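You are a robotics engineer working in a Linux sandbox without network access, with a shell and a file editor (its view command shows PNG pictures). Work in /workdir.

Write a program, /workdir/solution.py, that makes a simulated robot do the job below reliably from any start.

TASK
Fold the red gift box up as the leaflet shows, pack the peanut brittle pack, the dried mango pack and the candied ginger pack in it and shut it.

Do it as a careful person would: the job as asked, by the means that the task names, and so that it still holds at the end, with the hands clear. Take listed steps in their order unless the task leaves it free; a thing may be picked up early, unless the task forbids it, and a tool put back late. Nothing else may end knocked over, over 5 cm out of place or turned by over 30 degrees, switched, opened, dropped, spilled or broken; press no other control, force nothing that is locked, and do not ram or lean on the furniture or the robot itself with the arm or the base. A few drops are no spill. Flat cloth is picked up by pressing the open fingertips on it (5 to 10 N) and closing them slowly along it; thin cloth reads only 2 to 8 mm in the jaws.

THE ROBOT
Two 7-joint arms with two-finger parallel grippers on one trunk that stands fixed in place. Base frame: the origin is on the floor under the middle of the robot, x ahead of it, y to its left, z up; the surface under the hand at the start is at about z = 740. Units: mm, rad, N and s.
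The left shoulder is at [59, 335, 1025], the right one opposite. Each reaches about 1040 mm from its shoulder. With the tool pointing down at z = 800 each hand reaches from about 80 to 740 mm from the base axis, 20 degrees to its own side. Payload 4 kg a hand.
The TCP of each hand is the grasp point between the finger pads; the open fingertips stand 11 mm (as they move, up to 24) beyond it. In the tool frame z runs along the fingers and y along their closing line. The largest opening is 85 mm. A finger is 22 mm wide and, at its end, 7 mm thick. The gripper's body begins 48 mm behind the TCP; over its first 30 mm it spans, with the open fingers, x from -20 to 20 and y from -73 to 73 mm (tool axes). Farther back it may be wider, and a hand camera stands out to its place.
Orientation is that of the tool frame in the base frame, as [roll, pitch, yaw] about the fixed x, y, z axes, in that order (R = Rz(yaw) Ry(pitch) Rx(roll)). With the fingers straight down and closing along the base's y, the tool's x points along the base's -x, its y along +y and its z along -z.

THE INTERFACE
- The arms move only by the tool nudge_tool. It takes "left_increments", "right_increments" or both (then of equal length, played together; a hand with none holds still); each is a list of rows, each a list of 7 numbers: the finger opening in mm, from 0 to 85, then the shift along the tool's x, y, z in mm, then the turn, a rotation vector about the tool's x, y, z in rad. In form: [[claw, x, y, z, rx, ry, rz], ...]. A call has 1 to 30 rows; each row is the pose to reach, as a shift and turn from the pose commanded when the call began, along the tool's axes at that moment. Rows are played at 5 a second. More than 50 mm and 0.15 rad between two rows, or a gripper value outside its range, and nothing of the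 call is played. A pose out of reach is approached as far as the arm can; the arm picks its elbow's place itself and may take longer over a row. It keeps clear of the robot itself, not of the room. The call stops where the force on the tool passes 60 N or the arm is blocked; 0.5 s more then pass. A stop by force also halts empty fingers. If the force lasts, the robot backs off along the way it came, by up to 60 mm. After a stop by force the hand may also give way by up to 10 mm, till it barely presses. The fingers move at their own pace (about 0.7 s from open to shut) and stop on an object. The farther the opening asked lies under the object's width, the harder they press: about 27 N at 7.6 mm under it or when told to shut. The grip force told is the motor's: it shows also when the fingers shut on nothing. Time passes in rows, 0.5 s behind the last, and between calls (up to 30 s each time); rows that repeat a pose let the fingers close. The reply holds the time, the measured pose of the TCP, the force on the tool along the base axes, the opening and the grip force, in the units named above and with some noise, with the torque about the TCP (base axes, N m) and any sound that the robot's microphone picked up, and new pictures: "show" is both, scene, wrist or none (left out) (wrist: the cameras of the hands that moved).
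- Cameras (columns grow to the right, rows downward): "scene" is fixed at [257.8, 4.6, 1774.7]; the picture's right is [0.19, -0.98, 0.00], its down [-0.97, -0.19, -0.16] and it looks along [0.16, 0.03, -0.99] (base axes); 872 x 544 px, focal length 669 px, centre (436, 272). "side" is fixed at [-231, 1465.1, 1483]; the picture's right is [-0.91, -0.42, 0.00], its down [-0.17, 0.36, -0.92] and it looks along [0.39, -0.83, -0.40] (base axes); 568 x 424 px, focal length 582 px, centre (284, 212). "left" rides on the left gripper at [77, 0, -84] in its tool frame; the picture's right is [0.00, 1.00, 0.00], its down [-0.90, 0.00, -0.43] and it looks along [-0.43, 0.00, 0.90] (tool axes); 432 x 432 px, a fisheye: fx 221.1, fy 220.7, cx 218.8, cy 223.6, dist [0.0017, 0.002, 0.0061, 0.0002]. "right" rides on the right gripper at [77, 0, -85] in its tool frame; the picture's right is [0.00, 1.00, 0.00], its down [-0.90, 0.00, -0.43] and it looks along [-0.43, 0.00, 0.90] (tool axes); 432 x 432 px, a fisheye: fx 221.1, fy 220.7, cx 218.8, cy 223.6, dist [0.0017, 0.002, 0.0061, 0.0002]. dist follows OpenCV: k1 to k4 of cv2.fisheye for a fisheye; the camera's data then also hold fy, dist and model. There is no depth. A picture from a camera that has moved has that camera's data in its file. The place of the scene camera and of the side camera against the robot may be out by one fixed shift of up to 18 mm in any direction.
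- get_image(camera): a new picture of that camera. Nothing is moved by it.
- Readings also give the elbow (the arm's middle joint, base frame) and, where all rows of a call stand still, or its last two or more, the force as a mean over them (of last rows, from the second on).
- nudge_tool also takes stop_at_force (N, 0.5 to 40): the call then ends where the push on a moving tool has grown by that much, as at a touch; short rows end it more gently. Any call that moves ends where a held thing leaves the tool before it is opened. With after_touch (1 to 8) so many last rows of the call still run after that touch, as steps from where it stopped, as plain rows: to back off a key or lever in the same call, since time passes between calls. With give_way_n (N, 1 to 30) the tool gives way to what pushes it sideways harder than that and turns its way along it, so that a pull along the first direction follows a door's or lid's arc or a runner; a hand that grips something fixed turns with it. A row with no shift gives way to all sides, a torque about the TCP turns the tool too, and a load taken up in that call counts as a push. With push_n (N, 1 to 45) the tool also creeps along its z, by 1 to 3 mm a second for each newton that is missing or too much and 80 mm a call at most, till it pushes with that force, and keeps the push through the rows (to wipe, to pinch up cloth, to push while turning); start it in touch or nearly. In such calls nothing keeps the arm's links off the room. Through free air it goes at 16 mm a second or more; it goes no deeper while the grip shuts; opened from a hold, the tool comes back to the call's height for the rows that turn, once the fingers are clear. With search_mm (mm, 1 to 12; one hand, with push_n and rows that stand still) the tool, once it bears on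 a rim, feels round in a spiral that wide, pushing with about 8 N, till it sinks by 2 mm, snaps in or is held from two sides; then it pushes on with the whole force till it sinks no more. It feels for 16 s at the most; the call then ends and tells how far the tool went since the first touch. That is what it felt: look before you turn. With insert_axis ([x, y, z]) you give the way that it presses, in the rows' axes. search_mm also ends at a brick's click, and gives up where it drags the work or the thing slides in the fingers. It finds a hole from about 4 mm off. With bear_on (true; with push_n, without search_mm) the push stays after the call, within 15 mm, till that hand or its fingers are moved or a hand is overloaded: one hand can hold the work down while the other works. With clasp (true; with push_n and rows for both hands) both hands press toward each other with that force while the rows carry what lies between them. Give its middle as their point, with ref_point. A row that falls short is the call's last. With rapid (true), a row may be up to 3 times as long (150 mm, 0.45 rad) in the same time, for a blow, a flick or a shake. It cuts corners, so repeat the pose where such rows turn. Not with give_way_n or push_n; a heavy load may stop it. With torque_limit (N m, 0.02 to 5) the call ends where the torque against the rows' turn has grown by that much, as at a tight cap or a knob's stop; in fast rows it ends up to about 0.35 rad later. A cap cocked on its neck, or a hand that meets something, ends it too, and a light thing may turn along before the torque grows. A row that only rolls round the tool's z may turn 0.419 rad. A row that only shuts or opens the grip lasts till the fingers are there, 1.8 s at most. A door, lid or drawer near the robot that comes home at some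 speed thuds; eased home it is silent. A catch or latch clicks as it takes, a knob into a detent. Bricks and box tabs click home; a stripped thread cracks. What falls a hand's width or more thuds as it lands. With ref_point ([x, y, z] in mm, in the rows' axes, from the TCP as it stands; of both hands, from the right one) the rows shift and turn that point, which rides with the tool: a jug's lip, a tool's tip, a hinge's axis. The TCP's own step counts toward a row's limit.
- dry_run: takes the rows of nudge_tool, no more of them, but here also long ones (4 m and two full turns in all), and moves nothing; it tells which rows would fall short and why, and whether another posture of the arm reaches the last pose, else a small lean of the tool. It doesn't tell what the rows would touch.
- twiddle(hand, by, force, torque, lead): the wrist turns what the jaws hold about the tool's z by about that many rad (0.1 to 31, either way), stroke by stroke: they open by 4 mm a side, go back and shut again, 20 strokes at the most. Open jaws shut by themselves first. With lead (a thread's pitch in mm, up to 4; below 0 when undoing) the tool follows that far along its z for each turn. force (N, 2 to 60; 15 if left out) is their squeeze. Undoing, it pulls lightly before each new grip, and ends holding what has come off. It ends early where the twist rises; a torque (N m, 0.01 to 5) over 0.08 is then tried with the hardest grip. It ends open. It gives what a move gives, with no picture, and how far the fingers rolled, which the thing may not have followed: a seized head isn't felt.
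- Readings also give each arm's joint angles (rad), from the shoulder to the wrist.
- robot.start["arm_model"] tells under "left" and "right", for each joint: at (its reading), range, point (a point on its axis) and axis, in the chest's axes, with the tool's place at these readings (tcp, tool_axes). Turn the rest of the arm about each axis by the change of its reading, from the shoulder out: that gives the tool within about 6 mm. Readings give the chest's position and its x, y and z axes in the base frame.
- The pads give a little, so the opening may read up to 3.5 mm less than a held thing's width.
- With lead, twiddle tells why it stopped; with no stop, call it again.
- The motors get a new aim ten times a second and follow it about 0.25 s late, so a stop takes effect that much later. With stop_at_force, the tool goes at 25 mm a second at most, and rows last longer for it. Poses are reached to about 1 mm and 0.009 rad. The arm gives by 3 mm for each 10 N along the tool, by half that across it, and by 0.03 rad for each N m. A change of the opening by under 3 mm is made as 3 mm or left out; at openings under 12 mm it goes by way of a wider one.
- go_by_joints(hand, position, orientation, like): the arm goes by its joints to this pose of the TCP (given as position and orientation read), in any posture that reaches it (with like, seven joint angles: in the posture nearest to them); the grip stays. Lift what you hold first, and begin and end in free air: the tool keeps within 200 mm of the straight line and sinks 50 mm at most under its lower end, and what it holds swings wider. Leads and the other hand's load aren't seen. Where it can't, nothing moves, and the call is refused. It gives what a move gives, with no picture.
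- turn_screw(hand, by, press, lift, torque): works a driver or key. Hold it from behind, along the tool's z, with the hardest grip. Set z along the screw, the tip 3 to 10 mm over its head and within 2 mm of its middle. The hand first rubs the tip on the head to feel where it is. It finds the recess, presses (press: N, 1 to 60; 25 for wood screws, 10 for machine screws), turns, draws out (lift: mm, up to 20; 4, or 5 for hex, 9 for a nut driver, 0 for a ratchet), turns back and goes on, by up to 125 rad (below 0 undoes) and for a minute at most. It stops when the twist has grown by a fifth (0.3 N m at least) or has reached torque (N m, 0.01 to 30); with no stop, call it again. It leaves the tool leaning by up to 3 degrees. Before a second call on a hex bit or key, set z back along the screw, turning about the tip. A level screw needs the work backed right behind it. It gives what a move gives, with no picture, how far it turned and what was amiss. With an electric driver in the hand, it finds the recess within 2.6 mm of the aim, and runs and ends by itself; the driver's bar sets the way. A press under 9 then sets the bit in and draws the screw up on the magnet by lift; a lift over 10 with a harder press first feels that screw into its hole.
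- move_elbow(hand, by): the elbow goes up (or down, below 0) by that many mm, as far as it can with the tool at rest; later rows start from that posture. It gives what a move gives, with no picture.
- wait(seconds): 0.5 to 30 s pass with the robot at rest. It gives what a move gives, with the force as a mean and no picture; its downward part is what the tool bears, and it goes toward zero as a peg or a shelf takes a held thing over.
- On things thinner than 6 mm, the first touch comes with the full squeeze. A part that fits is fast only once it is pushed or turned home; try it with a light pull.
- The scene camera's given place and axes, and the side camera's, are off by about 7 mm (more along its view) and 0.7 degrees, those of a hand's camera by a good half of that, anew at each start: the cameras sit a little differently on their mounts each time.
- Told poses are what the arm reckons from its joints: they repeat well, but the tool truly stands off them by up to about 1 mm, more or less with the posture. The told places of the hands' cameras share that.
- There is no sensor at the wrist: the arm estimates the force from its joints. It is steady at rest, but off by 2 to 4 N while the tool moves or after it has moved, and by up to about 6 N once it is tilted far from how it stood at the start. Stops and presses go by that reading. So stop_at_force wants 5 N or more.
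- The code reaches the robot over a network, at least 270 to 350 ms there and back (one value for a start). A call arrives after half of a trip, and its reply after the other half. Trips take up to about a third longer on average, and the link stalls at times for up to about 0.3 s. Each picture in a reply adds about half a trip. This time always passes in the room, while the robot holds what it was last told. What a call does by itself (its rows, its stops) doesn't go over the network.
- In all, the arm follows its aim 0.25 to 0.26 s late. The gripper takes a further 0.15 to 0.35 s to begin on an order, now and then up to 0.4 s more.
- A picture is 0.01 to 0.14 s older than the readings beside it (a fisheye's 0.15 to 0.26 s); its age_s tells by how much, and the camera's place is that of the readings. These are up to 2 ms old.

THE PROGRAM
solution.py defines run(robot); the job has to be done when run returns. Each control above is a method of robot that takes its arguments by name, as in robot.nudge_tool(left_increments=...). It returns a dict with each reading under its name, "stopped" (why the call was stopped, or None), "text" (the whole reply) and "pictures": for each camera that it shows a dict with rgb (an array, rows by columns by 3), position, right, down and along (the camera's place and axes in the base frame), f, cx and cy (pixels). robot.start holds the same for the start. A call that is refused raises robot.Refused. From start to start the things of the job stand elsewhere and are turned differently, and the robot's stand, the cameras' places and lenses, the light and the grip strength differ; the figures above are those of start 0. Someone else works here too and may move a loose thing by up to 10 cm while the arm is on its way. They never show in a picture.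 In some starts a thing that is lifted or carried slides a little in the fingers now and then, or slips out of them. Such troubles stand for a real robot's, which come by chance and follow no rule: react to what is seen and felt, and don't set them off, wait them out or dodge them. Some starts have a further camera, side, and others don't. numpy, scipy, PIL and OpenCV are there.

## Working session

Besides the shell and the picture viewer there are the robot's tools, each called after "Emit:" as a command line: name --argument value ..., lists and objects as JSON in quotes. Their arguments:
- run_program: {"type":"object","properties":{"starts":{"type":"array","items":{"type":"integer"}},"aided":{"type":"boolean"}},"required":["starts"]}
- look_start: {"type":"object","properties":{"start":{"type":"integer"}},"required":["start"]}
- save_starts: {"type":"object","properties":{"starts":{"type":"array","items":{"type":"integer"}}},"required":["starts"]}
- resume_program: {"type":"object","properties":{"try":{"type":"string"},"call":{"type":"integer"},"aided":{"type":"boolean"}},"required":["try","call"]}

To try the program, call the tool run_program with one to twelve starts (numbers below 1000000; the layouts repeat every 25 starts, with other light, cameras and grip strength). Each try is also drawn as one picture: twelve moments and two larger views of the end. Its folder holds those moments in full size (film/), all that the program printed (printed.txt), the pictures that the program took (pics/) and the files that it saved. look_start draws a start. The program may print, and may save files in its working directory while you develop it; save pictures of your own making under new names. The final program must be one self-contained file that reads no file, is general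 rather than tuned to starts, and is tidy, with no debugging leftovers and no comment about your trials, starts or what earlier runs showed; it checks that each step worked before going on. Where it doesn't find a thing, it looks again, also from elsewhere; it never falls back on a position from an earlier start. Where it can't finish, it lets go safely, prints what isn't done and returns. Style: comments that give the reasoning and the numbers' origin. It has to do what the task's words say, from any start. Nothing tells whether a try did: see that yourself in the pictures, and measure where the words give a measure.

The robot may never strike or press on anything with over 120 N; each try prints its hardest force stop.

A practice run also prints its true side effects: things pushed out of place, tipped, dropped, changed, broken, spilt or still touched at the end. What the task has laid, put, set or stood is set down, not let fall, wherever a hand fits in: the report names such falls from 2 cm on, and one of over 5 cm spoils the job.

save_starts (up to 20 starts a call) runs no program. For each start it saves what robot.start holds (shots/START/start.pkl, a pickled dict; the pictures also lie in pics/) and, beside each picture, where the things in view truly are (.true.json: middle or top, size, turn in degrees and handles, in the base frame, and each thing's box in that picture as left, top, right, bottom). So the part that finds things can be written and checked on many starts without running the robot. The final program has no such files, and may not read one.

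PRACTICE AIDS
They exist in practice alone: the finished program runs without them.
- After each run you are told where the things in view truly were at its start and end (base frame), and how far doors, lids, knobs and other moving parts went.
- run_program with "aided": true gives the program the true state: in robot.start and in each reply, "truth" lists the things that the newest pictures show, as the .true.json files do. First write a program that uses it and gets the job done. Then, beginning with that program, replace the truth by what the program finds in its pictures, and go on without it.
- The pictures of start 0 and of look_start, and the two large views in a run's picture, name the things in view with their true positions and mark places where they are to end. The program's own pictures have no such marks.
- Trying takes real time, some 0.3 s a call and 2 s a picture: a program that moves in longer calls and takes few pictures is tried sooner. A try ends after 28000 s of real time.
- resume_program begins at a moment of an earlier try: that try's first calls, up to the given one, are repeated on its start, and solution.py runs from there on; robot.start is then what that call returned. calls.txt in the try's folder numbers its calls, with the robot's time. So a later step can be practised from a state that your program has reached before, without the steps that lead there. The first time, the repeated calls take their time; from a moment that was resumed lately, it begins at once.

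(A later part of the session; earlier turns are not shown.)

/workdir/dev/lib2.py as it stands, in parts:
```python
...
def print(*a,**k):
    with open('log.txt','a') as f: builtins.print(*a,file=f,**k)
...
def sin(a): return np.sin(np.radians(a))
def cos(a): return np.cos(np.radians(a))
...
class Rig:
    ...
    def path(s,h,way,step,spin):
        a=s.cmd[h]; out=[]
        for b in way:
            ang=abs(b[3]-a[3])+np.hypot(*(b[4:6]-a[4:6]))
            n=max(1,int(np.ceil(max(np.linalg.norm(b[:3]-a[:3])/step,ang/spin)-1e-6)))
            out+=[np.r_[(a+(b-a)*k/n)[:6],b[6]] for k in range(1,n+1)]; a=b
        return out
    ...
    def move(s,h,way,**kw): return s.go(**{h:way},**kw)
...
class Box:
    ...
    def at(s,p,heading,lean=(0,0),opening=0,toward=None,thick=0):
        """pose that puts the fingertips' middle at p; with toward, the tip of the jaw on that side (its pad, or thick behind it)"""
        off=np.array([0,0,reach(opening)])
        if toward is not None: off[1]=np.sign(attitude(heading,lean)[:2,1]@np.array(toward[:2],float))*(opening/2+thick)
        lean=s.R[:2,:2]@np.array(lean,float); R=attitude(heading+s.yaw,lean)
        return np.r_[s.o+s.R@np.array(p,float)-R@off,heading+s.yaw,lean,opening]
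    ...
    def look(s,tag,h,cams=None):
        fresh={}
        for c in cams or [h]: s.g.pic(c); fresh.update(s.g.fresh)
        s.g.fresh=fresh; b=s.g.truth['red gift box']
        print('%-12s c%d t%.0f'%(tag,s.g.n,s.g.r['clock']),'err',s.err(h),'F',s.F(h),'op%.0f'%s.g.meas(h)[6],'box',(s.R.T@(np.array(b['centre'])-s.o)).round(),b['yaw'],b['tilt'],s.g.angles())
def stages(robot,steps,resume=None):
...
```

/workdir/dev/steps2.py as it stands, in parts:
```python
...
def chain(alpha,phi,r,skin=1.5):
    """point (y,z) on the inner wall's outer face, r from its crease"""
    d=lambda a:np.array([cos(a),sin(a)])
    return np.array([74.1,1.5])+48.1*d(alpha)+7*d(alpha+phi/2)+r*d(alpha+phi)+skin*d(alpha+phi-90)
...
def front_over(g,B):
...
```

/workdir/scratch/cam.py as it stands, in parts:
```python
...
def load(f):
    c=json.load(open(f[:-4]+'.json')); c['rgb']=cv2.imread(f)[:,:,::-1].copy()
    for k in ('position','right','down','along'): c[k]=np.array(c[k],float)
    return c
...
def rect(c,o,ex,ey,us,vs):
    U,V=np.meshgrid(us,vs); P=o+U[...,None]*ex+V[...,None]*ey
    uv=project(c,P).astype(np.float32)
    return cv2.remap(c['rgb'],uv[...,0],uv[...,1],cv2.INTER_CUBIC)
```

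```bash
cd /workdir; ls; ls dev scratch runs; cat dev/lib2.py
```

```text
dev
pics
runs
scratch
shots
solution.py
start0
dev:
e1.py
e2.py
e3.py
e4.py
e5.py
e6.py
e7.py
lib0.py
lib1.py
lib2.py
steps1.py
steps2.py

runs:
003_start0
004_start0
005_start0
006_start0
006_start25
006_start50
007_start0
008_start0
008_start100
008_start125
008_start25
008_start50
008_start75
009_start25
010_start25
010_start6
011_start3
012_start28
012_start3
012_start53
013_start28
013_start3
014_start3
015_start3
016_start3
017_start3
018_start3
019_start3
020_start3

scratch:
a.png
cam.py
last.sh
lay.py
m.png
mont.py
import numpy as np, cv2, json, pickle, time, os, re, builtins
from scipy.spatial.transform import Rotation as Rot
np.set_printoptions(precision=1, suppress=True, linewidth=160)
def print(*a,**k):
    with open('log.txt','a') as f: builtins.print(*a,file=f,**k)
def startno():
    m=re.search(r'start(\d+)',os.getcwd())
    return int(m.group(1)) if m else 0
HANDS=('left','right'); UP=np.array([0,0,1.])
def sin(a): return np.sin(np.radians(a))
def cos(a): return np.cos(np.radians(a))
def turn(axis,deg): return Rot.from_rotvec(np.array(axis,float)*np.radians(deg)).as_matrix()
def attitude(heading,lean):
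    c,s=cos(heading),sin(heading)
    return turn([-lean[1],lean[0],0],1)@np.array([[c,s,0],[s,-c,0],[0,0,-1]])
SHORT={'left':'F','right':'N','side':'s','front':'f','back':'b','ear':'e','wall':'w','lid':'L','wing':'wg','flap':'fl','top':'t','inner':'i'}
class Rig:
    """pose vector: x y z heading leanx leany opening"""
    def __init__(s,robot):
        s.robot=robot; s.r=robot.start; s.n=0; s.truth={}; s.fresh={}
        s.cmd={h:s.meas(h,n*np.sign(s.r[h+'_joint angles'][6])) for h,n in (('left',-180),('right',180))}
        s.note(s.r)
    def note(s,r):
        if r.get('pictures'): s.fresh={}
        for t in r.get('truth',[]) or []:
            n=t['name'].replace('red gift box ',''); s.truth[n]=t; s.fresh[n]=t
    def meas(s,h,near=None):
        R=Rot.from_euler('xyz',s.r[h+'_orientation']).as_matrix(); up=-R[:,2]
        lean=up[:2]/max(np.hypot(*up[:2]),1e-9)*np.degrees(np.arccos(np.clip(up[2],-1,1)))
        x=turn([-lean[1],lean[0],0],-1)@R[:,0]; hd=np.degrees(np.arctan2(x[1],x[0]))
        near=s.cmd[h][3] if near is None else near
        return np.array([*s.r[h+'_position'],near+(hd-near+180)%360-180,*lean,np.clip(s.r[h+'_opening'],0,85)])
    def force(s,h): return np.array(s.r[h+'_contact_force'],float)
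    def path(s,h,way,step,spin):
        a=s.cmd[h]; out=[]
        for b in way:
            ang=abs(b[3]-a[3])+np.hypot(*(b[4:6]-a[4:6]))
            n=max(1,int(np.ceil(max(np.linalg.norm(b[:3]-a[:3])/step,ang/spin)-1e-6)))
            out+=[np.r_[(a+(b-a)*k/n)[:6],b[6]] for k in range(1,n+1)]; a=b
        return out
    def rows(s,h,P):
        a=s.cmd[h]; R=attitude(a[3],a[4:6])
        return [[float(b[6]),*map(float,R.T@(b[:3]-a[:3])),*map(float,Rot.from_matrix(R.T@attitude(b[3],b[4:6])).as_rotvec())] for b in P]
    def go(s,step=45,spin=8,show=None,left=None,right=None,**kw):
        paths={h:s.path(h,w,step,spin) for h,w in (('left',left),('right',right)) if w}
        n=max(len(p) for p in paths.values())
        paths={h:p+[p[-1]]*(n-len(p)) for h,p in paths.items()}
        i=0
        while i<n:
            j=min(n,i+30)
            while any(abs(P[j-1][3]-s.cmd[h][3])>160 for h,P in paths.items()): j-=1
            args={h+'_increments':s.rows(h,P[i:j]) for h,P in paths.items()}
            if show and j>=n: args['show']=show
            s.r=s.robot.nudge_tool(**args,**kw); s.n+=1; s.note(s.r)
            extra=[l for l in s.r['text'].split('\n') if not l.startswith(('clock','left_','right_','chest','left joints','right joints','stopped','stops so far','truth'))]
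            if extra: print('  TEXT',s.n,' | '.join(extra)[:200])
            for h,P in paths.items():
                s.cmd[h]=P[j-1].copy()
                if s.r['stopped'] or h+' hand out of reach' in s.r['text']:
                    s.cmd[h][:6]=s.meas(h)[:6]
                    if not s.r['stopped']: print('   joints',h,np.round(s.r[h+'_joint angles'],2).tolist()); s.r['stopped']='out of reach'
            if s.r['stopped']:
                print('  STOP',s.n,s.r['stopped'][:75]); break
            i=j
        return s.r
    def home(s,h,p):
        o=Rot.from_matrix(attitude(p[3],p[4:6])).as_euler('xyz')
        s.r=s.robot.go_by_joints(hand=h,position=[float(v) for v in p[:3]],orientation=[float(v) for v in o],like=[0,0.4,0,1.5,0,1.3,0]); s.n+=1
        s.cmd[h]=np.r_[p[:6],s.cmd[h][6]]; print('home',h,s.r['clock'],s.meas(h),s.joints(h))
    def joints(s,h): return np.round(s.r[h+'_joint angles'],1).tolist()
    def move(s,h,way,**kw): return s.go(**{h:way},**kw)
    def pic(s,cam):
        r=s.robot.get_image(camera=cam); s.note(r); s.n+=1; return r['pictures'][cam]
    def angles(s):
        return ' '.join(''.join(SHORT.get(w,w) for w in k.split())+'=%.0f'%t['now'] for k,t in sorted(s.fresh.items()) if abs(t.get('now',0))>1.5)
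def reach(opening): return np.interp(opening,[0,20,45,65,85],[24,23.5,21,17,11])
class Box:
    def __init__(s,g): s.g=g; s.update()
    def update(s):
        T=s.g.fresh; b=s.g.truth['red gift box']; s.yaw=(b['yaw']+360)%360-180; s.o=np.array([*b['centre'][:2],740.])
        pts=[((0,0),b['centre'][:2])]
        for n,p in (('left side',(91.5,0)),('right side',(-91.5,0)),('front wall',(0,74.1)),('back wall',(0,-74.1))):
            if n in T: pts.append((p,T[n]['pivot'][:2]))
        if 'lid' in T and abs(T.get('back wall',{}).get('now',9))<1: pts.append(((0,-122.2),T['lid']['pivot'][:2]))
        if len(pts)>=4:
            A=np.array([p[0] for p in pts],float); Bq=np.array([p[1] for p in pts],float); a=A-A.mean(0); q=Bq-Bq.mean(0)
            s.yaw=np.degrees(np.arctan2((a[:,0]*q[:,1]-a[:,1]*q[:,0]).sum(),(a*q).sum()))
            s.o[:2]=Bq.mean(0)-turn(UP,s.yaw)[:2,:2]@A.mean(0)
        s.R=turn(UP,s.yaw)
    def at(s,p,heading,lean=(0,0),opening=0,toward=None,thick=0):
        """pose that puts the fingertips' middle at p; with toward, the tip of the jaw on that side (its pad, or thick behind it)"""
        off=np.array([0,0,reach(opening)])
        if toward is not None: off[1]=np.sign(attitude(heading,lean)[:2,1]@np.array(toward[:2],float))*(opening/2+thick)
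        lean=s.R[:2,:2]@np.array(lean,float); R=attitude(heading+s.yaw,lean)
        return np.r_[s.o+s.R@np.array(p,float)-R@off,heading+s.yaw,lean,opening]
    def err(s,h): return s.R.T@(s.g.meas(h)[:3]-s.g.cmd[h][:3])
    def F(s,h): return s.R.T@s.g.force(h)
    def look(s,tag,h,cams=None):
        fresh={}
        for c in cams or [h]: s.g.pic(c); fresh.update(s.g.fresh)
        s.g.fresh=fresh; b=s.g.truth['red gift box']
        print('%-12s c%d t%.0f'%(tag,s.g.n,s.g.r['clock']),'err',s.err(h),'F',s.F(h),'op%.0f'%s.g.meas(h)[6],'box',(s.R.T@(np.array(b['centre'])-s.o)).round(),b['yaw'],b['tilt'],s.g.angles())
def stages(robot,steps,resume=None):
    g=Rig(robot); B=Box(g) if not resume else Box.__new__(Box); B.g=g
    names=[f.__name__ for f in steps]; k=0
    if resume:
        d=pickle.load(open('/workdir/runs/%s/ck_%s.pkl'%resume,'rb')); g.cmd=d['cmd']; g.n=d['n']; g.truth=d['truth']; B.o,B.yaw,B.R=d['box']; k=names.index(resume[1])
    for f in steps[k:]:
        pickle.dump(dict(cmd=g.cmd,n=g.n,truth=g.truth,box=(B.o,B.yaw,B.R)),open('ck_%s.pkl'%f.__name__,'wb'))
        print('==',f.__name__,'after call',g.n,time.strftime('%H:%M:%S')); f(g,B)
    pickle.dump(dict(cmd=g.cmd,n=g.n,truth=g.truth,box=(B.o,B.yaw,B.R)),open('ck_end.pkl','wb'))
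    print('== end after call',g.n,time.strftime('%H:%M:%S'))
```

```bash
cd /workdir; cat dev/steps2.py; cat dev/e4.py; cat scratch/last.sh
```

```text
TIP=6.5
def raised(g,h,z=880):
    p=g.cmd[h].copy(); p[2]=max(p[2],z); return p
def ready(g,B):
    g.home('left',np.array([450,300,1000,0,0,0,85.])); g.home('right',np.array([450,-200,1000,0,0,0,85.]))
def hold_way(B,h,x,y,lean=28,press=18):
    sg=1 if h=='left' else -1
    at=lambda dy,z:B.at((x,y+sg*dy,z+7*sin(lean)),0,(0,sg*lean))
    return [at(20,110),at(0,70),at(0,10)],[at(0.3*press,3-press)]*2
def let_go(g,B,h,away=40,z=880):
    sg=1 if h=='left' else -1
    a=g.cmd[h].copy(); a[2]+=22; a[:2]-=B.R[:2,1]*sg*5.4
    b=a.copy(); b[2]=z-30
    c=b.copy(); c[2]=z; c[:2]+=B.R[:2,1]*sg*away
    return [a,b,c]
def panel(B,hinge,out,heading):
    hinge=np.array([*hinge,0.]); out=np.array([*out,0.])
    return lambda u,z:B.at(hinge+out*u+UP*z,heading,(0,0),0,-out,TIP)
def lift_edge(g,B,h,T,length,pre=7,first=55):
    out=T(1,0)[:3]-T(0,0)[:3]; u=length-pre-1
    g.move(h,[T(length+8,6),T(length+8,-0.5),T(length+8,-0.5),T(length-3,-1.5),T(u,-2),T(u,-2)],step=12)
    for k in range(3):
        give=(g.meas(h)[:3]-g.cmd[h][:3])@out; print('   give %.1f edge %.1f'%(give,u+give-length),B.err(h),B.F(h))
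        if give>pre-1: break
        u-=pre-give+1; g.move(h,[T(u,-2)]*2)
    d=u+give-length; r=length-give
    g.move(h,[T(d+r*cos(a),-2+r*sin(a)) for a in range(5,first+1,5)]+[T(d+length-4,length*0.7),T(d+length+8,length*0.5),T(d+length+8,2)],step=12)
    return d
def pad_panel(B,hinge,out,heading,op=36,lean=8):
    hinge=np.array([*hinge,0.]); out=np.array([*out,0.])
    return lambda u,z:B.at(hinge+out*u+UP*(z+7*sin(lean)),heading,out[:2]*lean,op,out)
def fold_edge(g,B,h,P,length,top,tag,dwell=5,push=0):
    T=pad_panel(B,*P); g.move(h,[T(length+8,60),T(length+8,15)])
    d=lift_edge(g,B,h,T,length); B.look(tag+' lift',h)
    r=length-9; T=panel(B,*P)
    arc=lambda a,r,dz=0:T(r*cos(a),dz+r*sin(a))
    face=lambda a:T(r*cos(a)+1.5*sin(a),1.5+r*sin(a)-1.5*cos(a))
    edge=lambda a,dz=0:T(length*cos(a)-5+dz*0.2,1.5+length*sin(a)-1.5*cos(a)-dz)
    over=[face(a) for a in (100,110,120)]+[(face(130)+edge(130))/2,edge(138),edge(min(top,149))]
    g.move(h,[T(length+10,32)]*4+[T(length+8,3),T(length-2,3)]+[arc(a,r+d) for a,d in ((15,2),(25,1),(35,0),(45,0),(55,0),(65,0),(77,0),(90,0))]+over+[edge(top),edge(top,push),edge(top,push)],step=14)
    B.look(tag+' top',h)
    if dwell: g.r=g.robot.wait(seconds=dwell); g.n+=1
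    g.move(h,over[::-1]+[face(a) for a in (96,93,90,87,84,81,78,74,70)]+[T(26,r),T(28,75)],step=14)
    B.look(tag+' rest',h)
def drag(g,B):
    goal=np.array([455,110.]); yaw=0
    P={'left':(0,100),'right':(0,-200)}
    g.go(**{h:[B.at((*P[h],100),0),B.at((*P[h],10),0)] for h in HANDS})
    g.go(**{h:[B.at((*P[h],-1),0)]*2 for h in HANDS}); print(B.F('left'),B.F('right'))
    o0,y0=B.o.copy(),B.yaw; way={h:[] for h in HANDS}
    for t in np.linspace(0,1,6)[1:]:
        B.o[:2]=o0[:2]+(goal-o0[:2])*t; B.yaw=y0+(yaw-y0)*t; B.R=turn(UP,B.yaw)
        for h in HANDS: way[h].append(B.at((*P[h],-1),0))
    g.go(**way); print(B.F('left'),B.err('left'),B.F('right'),B.err('right'))
    g.go(**{h:[B.at((*P[h],8),0),B.at((*P[h],120),0)] for h in HANDS}); B.look('dragged','left',['scene']); B.update()
def far_side(g,B):
    a,b=hold_way(B,'right',-20,-30)
    g.go(left=[B.at((140,25,120),90,opening=36)],right=a); g.go(right=b)
    fold_edge(g,B,'left',((91.5,25),(1,0),90),48.2,160,'far',5,8)
def near_side(g,B):
    a,b=hold_way(B,'left',20,30)
    g.go(right=let_go(g,B,'right',60),left=[B.at((60,60,120),0,(0,28))]*2+a)
    g.go(left=b,right=[B.at((-140,-25,120),-90,opening=36)])
    B.look('hold','left',['scene']); B.update()
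    fold_edge(g,B,'right',((-91.5,-25),(-1,0),-90),48.2,160,'near',5,8)
def fold_ear(g,B,h,sx,sy,top,r=44,z=12):
    lean=(-sx*6,sy*12); hd=90*sy
    def ear(a):
        n=np.array([sx*cos(a),sy*sin(a),0]); d=np.array([-sx*sin(a),sy*cos(a),0])
        return B.at(np.array([sx*92.5,sy*70.8,z])+d*r+n*(1.5+9*abs(cos(a))+11*abs(sin(a))),hd,lean)
    out=lambda z:ear(-62)+[0,0,z-12,0,0,0,0]
    g.move(h,[out(90),out(z)])
    g.move(h,[ear(a) for a in np.linspace(-62,top,16)]+[ear(top)],step=25); B.look('ear top',h)
    up=ear(35); up[2]+=75
    g.move(h,[ear(a) for a in np.linspace(top,35,8)]+[up],step=30); B.look('ear rest',h)
def back_ears(g,B):
    for sx in (-1,1): fold_ear(g,B,'right',sx,-1,135)
def front_ears(g,B):
    a,b=hold_way(B,'right',0,-48)
    g.go(left=let_go(g,B,'left',70),right=[B.at((40,-110,120),0,(0,-28))]*2+a)
    g.go(right=b,left=[B.at((135,114,100),90,(-6,12))])
    B.look('hold','right',['scene']); B.update()
    for sx in (1,-1): fold_ear(g,B,'left',sx,1,145)
def chain(alpha,phi,r,skin=1.5):
    """point (y,z) on the inner wall's outer face, r from its crease"""
    d=lambda a:np.array([cos(a),sin(a)])
    return np.array([74.1,1.5])+48.1*d(alpha)+7*d(alpha+phi/2)+r*d(alpha+phi)+skin*d(alpha+phi-90)
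def front_lift(g,B):
    h='left'; T=panel(B,(0,125.5),(0,1),0)
    g.move(h,[T(58,80),T(58,20)]); B.look('front',h,['scene']); B.update(); T=panel(B,(0,125.5),(0,1),0)
    lift_edge(g,B,h,T,50,6,65); B.look('rest',h)
def front_curl(g,B):
    h='left'
    T=lambda y,z,lean=0:B.at((0,y,z),0,(0,lean),0,(0,-1),TIP)
    edge=lambda a,p:T(*(chain(a,p,46.3)-[0,13]))
    g.move(h,[T(176,1.5)]+[edge(a,p) for a,p in ((2,19),(8,23),(14,27),(20,31),(28,36),(36,41),(44,46))],step=14); B.look('curl',h,[h,'right'])
    g.move(h,[T(*chain(a,p,33)) for a,p in ((52,48),(60,50),(70,52),(78,55))],step=14); B.look('up',h,[h,'right'])
    g.move(h,[T(*chain(a,p,33)) for a,p in ((70,50),(58,42),(46,32),(36,22))]+[T(160,65)],step=14); B.look('rest',h,[h,'right'])
def front_over(g,B):
    h='left'
    U=lambda y,z,lean=55,w=45:B.at((0,y,z),0,(0,lean),w,(0,-1))
    P=lambda y,z,lean,w:B.at((0,y,z),0,(0,lean),w,(0,1))
    g.move(h,[U(165,90),U(150,66),U(140,66)]); B.look('before',h,[h,'right'])
    g.move(h,[U(*chain(a,p,32)) for a,p in ((39,28),(45,37),(50,45),(54,52),(58,60),(65,70))],step=14); B.look('push',h,[h,'right'])
    g.move(h,[P(88,35,55,45),P(76,32,55,45)],step=8); B.look('wall up',h,[h,'right'])
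    g.move(h,[P(75.5,32,40,42),P(75.5,31,25,39)]); B.look('lean25',h,[h,'right'])
    g.move(h,[P(75.5,30,12,36),P(75.5,29,0,33),P(75.5,29,0,33)]); B.look('lean0',h,[h,'right'])
    g.move(h,[P(75.5,27,0,w) for w in (28,28,24,24,20,20,20)]); B.look('w20',h,[h,'right'])
    g.move(h,[P(75.5,22,0,w) for w in (16,16,13,13,13)]); B.look('w13',h,[h,'right'])
    g.move(h,[B.at((0,70.6,22),0,(0,0),6)]*5); B.look('w6',h,[h,'right'])
    g.move(h,[B.at((0,70.6,22),0,(0,0),40)]*4); B.look('open',h,[h,'right'])
def run(robot):
    stages(robot,[ready,drag,far_side,near_side,back_ears,front_ears,front_lift,front_curl,front_over],('019_start3','far_side'))
#!/bin/bash
n=$(ls /workdir/runs | tail -1 | cut -d_ -f1); for d in /workdir/runs/${n}_*; do echo "# $d"; cat $d/log.txt; done
```

View /workdir/start0/pics/000_scene.png

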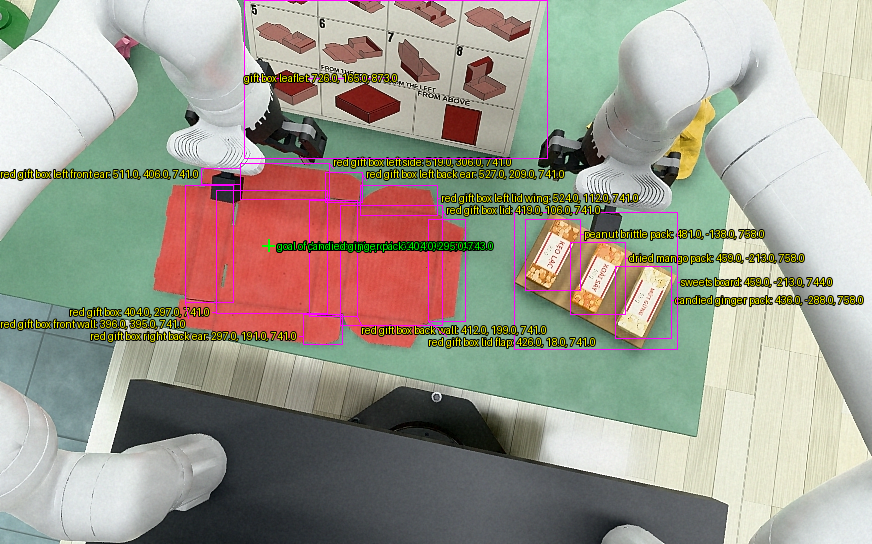

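```bash
cd /workdir; ls shots/3 shots/3/pics; python3 -c "
import json
d=json.load(open('shots/3/pics/000_scene.true.json'))
for t in (d if isinstance(d,list) else d.get('things',d)): print(t)
"; ls runs/020_start3 runs/020_start3/film; cat runs/020_start3/log.txt; cat scratch/mont.py scratch/cam.py
```

```text
shots/3:
pics
start.pkl

shots/3/pics:
000_left.json
000_left.png
000_left.true.json
000_right.json
000_right.png
000_right.true.json
000_scene.json
000_scene.png
000_scene.true.json
000_side.json
000_side.png
000_side.true.json
{'name': 'red gift box', 'centre': [492.0, 104.0, 741.0], 'size': [183.0, 148.0, 3.0], 'yaw': 179.0, 'tilt': 0, 'foot_top_z': [740.0, 743.0], 'box': [343, 164, 467, 279]}
{'name': 'peanut brittle pack', 'centre': [470.0, -300.0, 758.0], 'size': [105.0, 42.0, 20.0], 'yaw': -119.0, 'tilt': 0, 'foot_top_z': [748.0, 768.0], 'box': [542, 340, 588, 407]}
{'name': 'red gift box inside', 'top': [492.0, 102.0, 743.0], 'size': [156.0, 111.0], 'yaw': 179.0}
{'name': 'dried mango pack', 'centre': [539.0, -338.0, 758.0], 'size': [105.0, 42.0, 20.0], 'yaw': -119.0, 'tilt': 0, 'foot_top_z': [748.0, 768.0], 'box': [583, 327, 630, 393]}
{'name': 'candied ginger pack', 'centre': [607.0, -376.0, 758.0], 'size': [105.0, 42.0, 20.0], 'yaw': -119.0, 'tilt': 0, 'foot_top_z': [748.0, 768.0], 'box': [624, 323, 673, 379]}
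{'name': 'sweets board', 'centre': [539.0, -338.0, 744.0], 'size': [130.0, 220.0, 8.0], 'yaw': -119.0, 'tilt': 0, 'foot_top_z': [740.0, 748.0], 'box': [532, 317, 677, 416]}
{'name': 'red gift box lid flap', 'centre': [486.0, -175.0, 741.0], 'handles': [[486.0, -188.0, 741.0]], 'moves': 'turns', 'axis': [-1.0, 0.02, 0.0], 'pivot': [486.0, -156.0, 741.0], 'now': 0.0, 'shut_open': [90.0, 0.0], 'box': [475, 282, 548, 356]}
{'name': 'red gift box left lid wing', 'centre': [593.0, -92.0, 741.0], 'handles': [[607.0, -104.0, 741.0]], 'moves': 'turns', 'axis': [-0.02, -1.0, 0.0], 'pivot': [575.0, -89.0, 741.0], 'now': 0.0, 'shut_open': [90.0, 0.0], 'box': [486, 230, 543, 277]}
{'name': 'red gift box lid', 'centre': [488.0, -87.0, 741.0], 'moves': 'turns', 'axis': [-1.0, 0.02, 0.0], 'pivot': [490.0, -18.0, 741.0], 'now': -0.0, 'shut_open': [90.0, 0.0], 'box': [418, 231, 538, 347]}
{'name': 'red gift box right side', 'centre': [377.0, 107.0, 741.0], 'moves': 'turns', 'axis': [0.02, 1.0, 0.0], 'pivot': [401.0, 106.0, 741.0], 'now': 0.0, 'shut_open': [90.0, 0.0], 'box': [325, 227, 396, 295]}
{'name': 'red gift box back wall', 'centre': [490.0, 6.0, 741.0], 'moves': 'turns', 'axis': [-1.0, 0.02, 0.0], 'pivot': [491.0, 30.0, 741.0], 'now': -0.0, 'shut_open': [90.0, 0.0], 'box': [398, 213, 485, 296]}
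{'name': 'red gift box front wall', 'centre': [495.0, 202.0, 741.0], 'moves': 'turns', 'axis': [1.0, -0.02, 0.0], 'pivot': [494.0, 178.0, 741.0], 'now': -0.0, 'shut_open': [90.0, 0.0], 'box': [325, 160, 412, 226]}
{'name': 'red gift box right back ear', 'centre': [375.0, 9.0, 741.0], 'handles': [[378.0, -11.0, 741.0]], 'moves': 'turns', 'axis': [-1.0, 0.02, 0.0], 'pivot': [375.0, 36.0, 741.0], 'now': 0.0, 'shut_open': [90.0, 0.0], 'box': [379, 278, 416, 311]}
{'name': 'red gift box right front ear', 'centre': [379.0, 207.0, 741.0], 'handles': [[384.0, 229.0, 741.0]], 'moves': 'turns', 'axis': [1.0, -0.02, 0.0], 'pivot': [378.0, 178.0, 741.0], 'now': -0.0, 'shut_open': [90.0, 0.0], 'box': [309, 208, 343, 243]}
{'name': 'red gift box wall top', 'centre': [495.0, 230.0, 741.0], 'moves': 'turns', 'axis': [1.0, -0.02, 0.0], 'pivot': [495.0, 226.0, 741.0], 'now': -0.0, 'shut_open': [90.0, 0.0], 'box': [325, 156, 383, 208]}
{'name': 'red gift box right lid wing', 'centre': [383.0, -88.0, 741.0], 'handles': [[369.0, -98.0, 741.0]], 'moves': 'turns', 'axis': [0.02, 1.0, 0.0], 'pivot': [401.0, -85.0, 741.0], 'now': 0.0, 'shut_open': [90.0, 0.0], 'box': [417, 297, 470, 354]}
runs/020_start3:
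calls.txt
ck_back_ears.pkl
ck_end.pkl
ck_far_side.pkl
ck_front_curl.pkl
ck_front_ears.pkl
ck_front_lift.pkl
ck_front_over.pkl
ck_near_side.pkl
film
film.png
log.txt
pics
printed.txt
solution.py

runs/020_start3/film:
00_0s.png
01_23s.png
02_32s.png
03_52s.png
04_67s.png
05_82s.png
06_100s.png
07_115s.png
08_135s.png
09_151s.png
10_173s.png
11_200s.png
== far_side after call 7 19:33:41
   give 5.8 edge -2.2 [5.8 0.7 2.4] [11.1 -0.   0.3]
   give 7.2 edge -3.0 [7.2 1.  2.7] [12.5  0.4 -1.6]
far lift     c14 t39 err [-0.7 -0.4  0.6] F [0.1 0.  1.5] op36 box [-1.  0.  1.] -180.0 0 Fs=16
far top      c16 t46 err [ 5.3 -0.5 14.1] F [ 2.5  1.7 21.4] op0 box [-1.  0.  1.] -180.0 0 Fbe=-42 Ffe=-42 Fs=151
far rest     c19 t57 err [-0.4 -0.1  0.2] F [-0.8 -0.1 -1.7] op0 box [-0.  0.  1.] -180.0 0 Fbe=-41 Ffe=-41 Fs=83
== near_side after call 19 19:34:58
hold         c22 t67 err [ 0.1 -3.4 14.8] F [-2.7 -1.9 33.4] op0 box [-1.  0.  1.] -180.0 0 Fbe=-41 Ffe=-41 Fs=83
   give 6.5 edge -1.5 [-6.5  0.4  0.8] [-6.5 -1.4  2.8]
near lift    c26 t75 err [-0.6 -0.8 -0.1] F [ 1.5 -1.5  0.1] op36 box [2. 0. 1.] -179.0 0 Fbe=-41 Ffe=-41 Fs=83
near top     c28 t82 err [-0.3 -0.2  0.1] F [ 2.1 -0.3  1.2] op0 box [2. 0. 1.] -179.0 0 Fbe=-41 Ffe=-41 Fs=83
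near rest    c31 t93 err [-1.  -0.1  0.5] F [ 1.8 -1.9  0.3] op0 box [2. 0. 1.] -179.0 0 Fbe=-41 Ffe=-41 Fs=83
== back_ears after call 31 19:36:21
ear top      c34 t100 err [-0.8 -0.5  0.4] F [ 2.2 -1.3  0.7] op0 box [2. 0. 1.] -179.0 0 Ffe=-41 Fs=83
ear rest     c36 t104 err [-0.2  0.1 -0. ] F [ 3.  -1.2  0.1] op0 box [2. 0. 1.] -179.0 0 Ffe=-41 Fs=83
ear top      c39 t111 err [-0.4  0.6 -0.5] F [ 0.6 -1.8  0.9] op0 box [2. 0. 1.] -179.0 0 Fbe=130 Ffe=-41 Fs=90
ear rest     c41 t115 err [ 0.3 -0.3 -0.2] F [ 3.  -0.7 -0.1] op0 box [2. 0. 1.] -179.0 0 Fbe=69 Ffe=-41 Fs=89
== front_ears after call 41 19:37:16
hold         c44 t124 err [ 0.   4.5 14.7] F [-1.9 -1.  27.7] op0 box [2. 0. 1.] -179.0 0 Fbe=69 Ffe=-41 Fs=89
ear top      c47 t131 err [-0.5 -0.2  0.5] F [-0.8  1.4 -0.8] op0 box [ 0. -0.  1.] -179.0 0 Fbe=69 Ffe=142 Fs=88
ear rest     c49 t135 err [-0.3 -0.1  0.3] F [-0.5  0.9 -1.6] op0 box [ 0. -0.  1.] -179.0 0 Fbe=69 Ffe=76 Fs=88
ear top      c52 t143 err [ 0.4 -0.1  0.4] F [ 0.3  2.  -1.3] op0 box [ 1. -0.  1.] -179.0 0 Fbe=69 Ffe=76 Fs=88
ear rest     c54 t146 err [0.5 0.2 0.5] F [-0.1  0.5 -1.2] op0 box [ 1. -0.  1.] -179.0 0 Fbe=69 Ffe=76 Fs=88
== front_lift after call 54 19:38:34
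front        c56 t151 err [ 0.1 -0.1  0.5] F [ 0.4  0.1 -0.2] op0 box [ 1. -0.  1.] -179.0 0 Fbe=69 Ffe=76 Fs=88
   give 5.2 edge -1.8 [0.6 5.2 2. ] [-1.   9.7  4.8]
rest         c59 t158 err [ 0.1 -0.2  0.1] F [-0.5 -0.5  0.7] op0 box [ 0. -1.  1.] -179.0 0 iw=10 Fbe=69 Ffe=76 Fs=88 wt=8
== front_curl after call 59 19:39:07
curl         c62 t162 err [0.4 0.1 1.1] F [-0.5  3.4 -0.7] op0 box [ 0. -1.  1.] -179.0 0 fw=46 iw=25 Fbe=69 Ffe=80 Fs=82 wt=22
up           c65 t165 err [0.7 0.1 1.4] F [-1.2  2.1  1.9] op0 box [ 1. -1.  1.] -179.0 0 fw=82 iw=22 Fbe=69 Ffe=88 Fs=82 wt=20
rest         c68 t169 err [ 0.6 -0.3  0.3] F [-1.2 -1.6 -1.2] op0 box [ 1. -1.  1.] -179.0 0 fw=42 iw=12 Fbe=69 Ffe=78 Fs=82 wt=10
== front_over after call 68 19:39:38
before       c71 t173 err [ 0.4 -0.4  0.3] F [ 0.5  3.7 -2.3] op46 box [ 1. -1.  1.] -179.0 0 fw=42 iw=12 Fbe=69 Ffe=78 Fs=82 wt=10
push         c74 t177 err [0.  1.1 0.3] F [ 1.4  5.3 -1.6] op46 box [ 1. -1.  1.] -179.0 0 fw=84 iw=15 Fbe=69 Ffe=88 Fs=81 wt=14
wall up      c77 t180 err [0.1 2.  0.8] F [-0.1  6.8 -0.4] op46 box [ 1. -1.  1.] -179.0 0 fw=95 iw=21 Fbe=69 Ffe=124 Fs=79 wt=22
lean25       c80 t182 err [0.4 1.5 7.5] F [-3.1  6.4 15.7] op41 box [ 1. -1.  1.] -179.0 0 fw=102 iw=26 Fbe=69 Ffe=140 Fs=73 wt=44
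  STOP 81 stopped in row 5 (left hand): the held thing left the tool; the commanded p
lean0        c83 t186 err [0. 0. 0.] F [-0.6  0.5  3.7] op36 box [ 1. -1.  1.] -179.0 0 fw=97 iw=21 Fbe=69 Ffe=125 Fs=75 wt=48
w20          c86 t189 err [ 1.9 -0.7  4.3] F [-1.8 -0.6 14. ] op32 box [ 1. -1.  1.] -179.0 0 fw=89 iw=27 Fbe=69 Ffe=110 Fs=81 wt=58
w13          c89 t192 err [ 2.  -2.5  5.7] F [-0.1 -2.4 15. ] op33 box [ 1. -1.  1.] -179.0 0 fw=87 iw=23 Fbe=69 Ffe=102 Fs=85 wt=68
w6           c92 t195 err [ 2.2 -2.   4.9] F [ 0.6 -1.5 13.7] op34 box [ 1. -1.  1.] -179.0 0 fw=85 iw=23 Fbe=69 Ffe=98 Fs=85 wt=72
open         c95 t199 err [ 1.9 -1.5  1.1] F [ 0.3 -0.   6.1] op46 box [ 1. -1.  1.] -179.0 0 fw=89 iw=20 Fbe=69 Ffe=95 Fs=87 wt=75
== end after call 95 19:41:09
import sys, cv2, numpy as np
def mont(files, out, cols=3, scale=1.0, labels=None):
    ims=[cv2.imread(f) for f in files]
    h=max(i.shape[0] for i in ims); w=max(i.shape[1] for i in ims)
    rows=(len(ims)+cols-1)//cols
    M=np.zeros((rows*h,cols*w,3),np.uint8)
    for k,i in enumerate(ims):
        r,c=divmod(k,cols); M[r*h:r*h+i.shape[0],c*w:c*w+i.shape[1]]=i
        cv2.putText(M,(labels[k] if labels else files[k][-28:]),(c*w+5,r*h+20),0,0.6,(0,255,255),2)
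    if scale!=1: M=cv2.resize(M,None,fx=scale,fy=scale,interpolation=cv2.INTER_AREA if scale<1 else cv2.INTER_CUBIC)
    cv2.imwrite(out,M)
if __name__=='__main__':
    mont(sys.argv[4:],sys.argv[1],int(sys.argv[2]),float(sys.argv[3]))
import numpy as np, cv2, json
def load(f):
    c=json.load(open(f[:-4]+'.json')); c['rgb']=cv2.imread(f)[:,:,::-1].copy()
    for k in ('position','right','down','along'): c[k]=np.array(c[k],float)
    return c
def project(c,P):
    d=np.asarray(P,float)-c['position']
    x,y,z=d@c['right'],d@c['down'],d@c['along']
    if c.get('model')=='fisheye':
        r=np.hypot(x,y)+1e-9; t=np.arctan2(r,z); k=c['dist']
        td=t*(1+k[0]*t**2+k[1]*t**4+k[2]*t**6+k[3]*t**8)
        return np.stack([c['cx']+c['f']*td*x/r,c['cy']+c['fy']*td*y/r],-1)
    return np.stack([c['cx']+c['f']*x/z,c['cy']+c['f']*y/z],-1)
def rect(c,o,ex,ey,us,vs):
    U,V=np.meshgrid(us,vs); P=o+U[...,None]*ex+V[...,None]*ey
    uv=project(c,P).astype(np.float32)
    return cv2.remap(c['rgb'],uv[...,0],uv[...,1],cv2.INTER_CUBIC)
```

```bash
cd /workdir; cat scratch/lay.py | head -40; python3 - <<'E'
import sys; sys.path.insert(0,'scratch')
from cam import *
c=load('shots/3/pics/000_scene.png')
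us=np.arange(500,-520,-1.25); vs=np.arange(900,150,-1.25)
im=rect(c,np.array([0,0,740.]),np.array([0,1,0.]),np.array([1,0,0.]),us,vs)[:,:,::-1].copy()
for x in range(200,901,100):
    r=int((900-x)/1.25); cv2.line(im,(0,r),(im.shape[1],r),(0,255,255),1); cv2.putText(im,str(x),(2,r-2),0,0.4,(0,255,255),1)
for y in range(-500,501,100):
    q=int((500-y)/1.25); cv2.putText(im,str(y),(q,im.shape[0]-5),0,0.4,(0,255,255),1)
cv2.imwrite('scratch/a.png',im)
E
```

```text
import json,glob,numpy as np,pickle
for s in range(25):
    T={}
    for f in glob.glob(f'shots/{s}/pics/*.true.json'):
        for t in json.load(open(f))['things']: T[t['name']]=t
    b=T['red gift box']; bd=T.get('sweets board'); lf=T.get('gift box leaflet')
    def corners(t):
        a=np.radians(t['yaw']); R=np.array([[np.cos(a),-np.sin(a)],[np.sin(a),np.cos(a)]])
        return np.array(t['centre'][:2])+(np.array([[1,1],[1,-1],[-1,-1],[-1,1]])*np.array(t['size'][:2])/2)@R.T
    if lf is None: lf=dict(centre=[0,0],size=[0,0],yaw=0)
    if bd is None: bd=dict(centre=[0,0],size=[0,0],yaw=0)
    c=corners(bd); l=corners(lf); l=l[np.argsort(l[:,0])[:2]]; l=l[np.argsort(l[:,1])]
    k=c[c[:,1].argmax()]
    print(s,'box',b['centre'][:2],round((b['yaw']+360)%360-180),'board',bd['centre'][:2],round(bd['yaw']),'leftcorner',k.round(),'leaflet',l.round().tolist(),'side' if glob.glob(f'shots/{s}/pics/*side.png') else '')
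```

View /workdir/scratch/a.png

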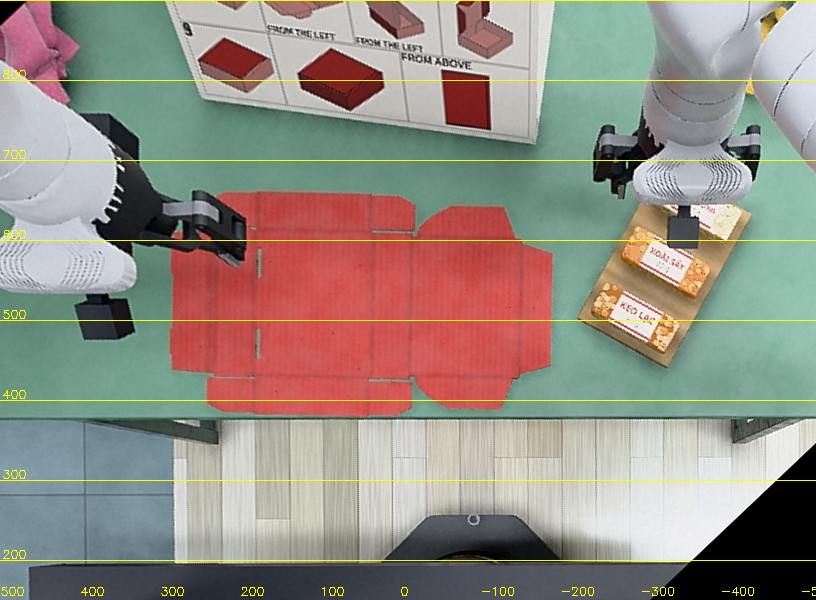

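```bash
cd /workdir; python3 - <<'E'
s=open('dev/lib2.py').read()
s=s.replace("""                print('  STOP',s.n,s.r['stopped'][:75]); break
""","""                print('  STOP',s.n,s.r['stopped'][:75])
                m=re.search(r'row (\\d+).*held thing left',s.r['stopped'])
                if m and i+int(m.group(1))<n:
                    i+=int(m.group(1)); paths={h:P[:i]+s.path(h,P[i:i+1],step,spin)[-1:]+P[i+1:] for h,P in paths.items()}; continue
                break
""")
open('dev/lib2.py','w').write(s)
s=open('dev/steps2.py').read()
s=s.replace("goal=np.array([455,110.])","goal=np.array([526,110.])")
i=s.index('def front_over')
s=s[:i]+'''def front_over(g,B):
    h='left'
    def U(a,p,r=38,w=None):
        th=a+p; lean=np.clip(180-th,0,55); C=chain(a,p,r)
        if th<125: C=C+7*np.array([cos(lean),-sin(lean)])
        if w is None: w=50 if th<=180 else 77-C[0]
        return B.at((0,*C),0,(0,lean),w,(0,-1))
    first=U(40,22); a=first.copy(); a[:3]+=B.R@[0,25,25]; b=first.copy(); b[:3]+=B.R@[0,12,-5]
    cams=[h,'right']
    g.move(h,[a,b]+[U(a,p) for a,p in ((45,25),(55,28),(65,31),(75,34),(85,37))],step=14); B.look('122',h,cams)
    g.move(h,[U(a,p) for a,p in ((88,44),(89,52),(89,60))],step=14); B.look('149',h,cams)
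    g.move(h,[U(a,p) for a,p in ((89,70),(89,80),(89,90))],step=14); B.look('179',h,cams)
    g.move(h,[U(a,p) for a,p in ((89,100),(89,110),(89,120),(89,120))],step=14); B.look('209',h,cams)
    g.move(h,[U(90,p) for p in (128,128,136,136,144,144,144)],step=14); B.look('234',h,cams)
    g.move(h,[U(90,p,36) for p in (152,152,160,160,168,168,168)],step=14); B.look('258',h,cams)
    g.move(h,[B.at((0,70.6,14),0,(0,0),6)]*6); B.look('w6',h,cams)
    g.move(h,[B.at((0,70.6,14),0,(0,0),30)]*4); B.look('open',h,cams)
'''
open('dev/steps2.py','w').write(s)
E
cat > dev/e4.py <<'E'
def run(robot):
    stages(robot,[ready,drag,far_side,near_side,back_ears,front_ears,front_lift,front_curl,front_over])
E
cat dev/lib2.py dev/steps2.py dev/e4.py > solution.py
```

```text
(no output)
```

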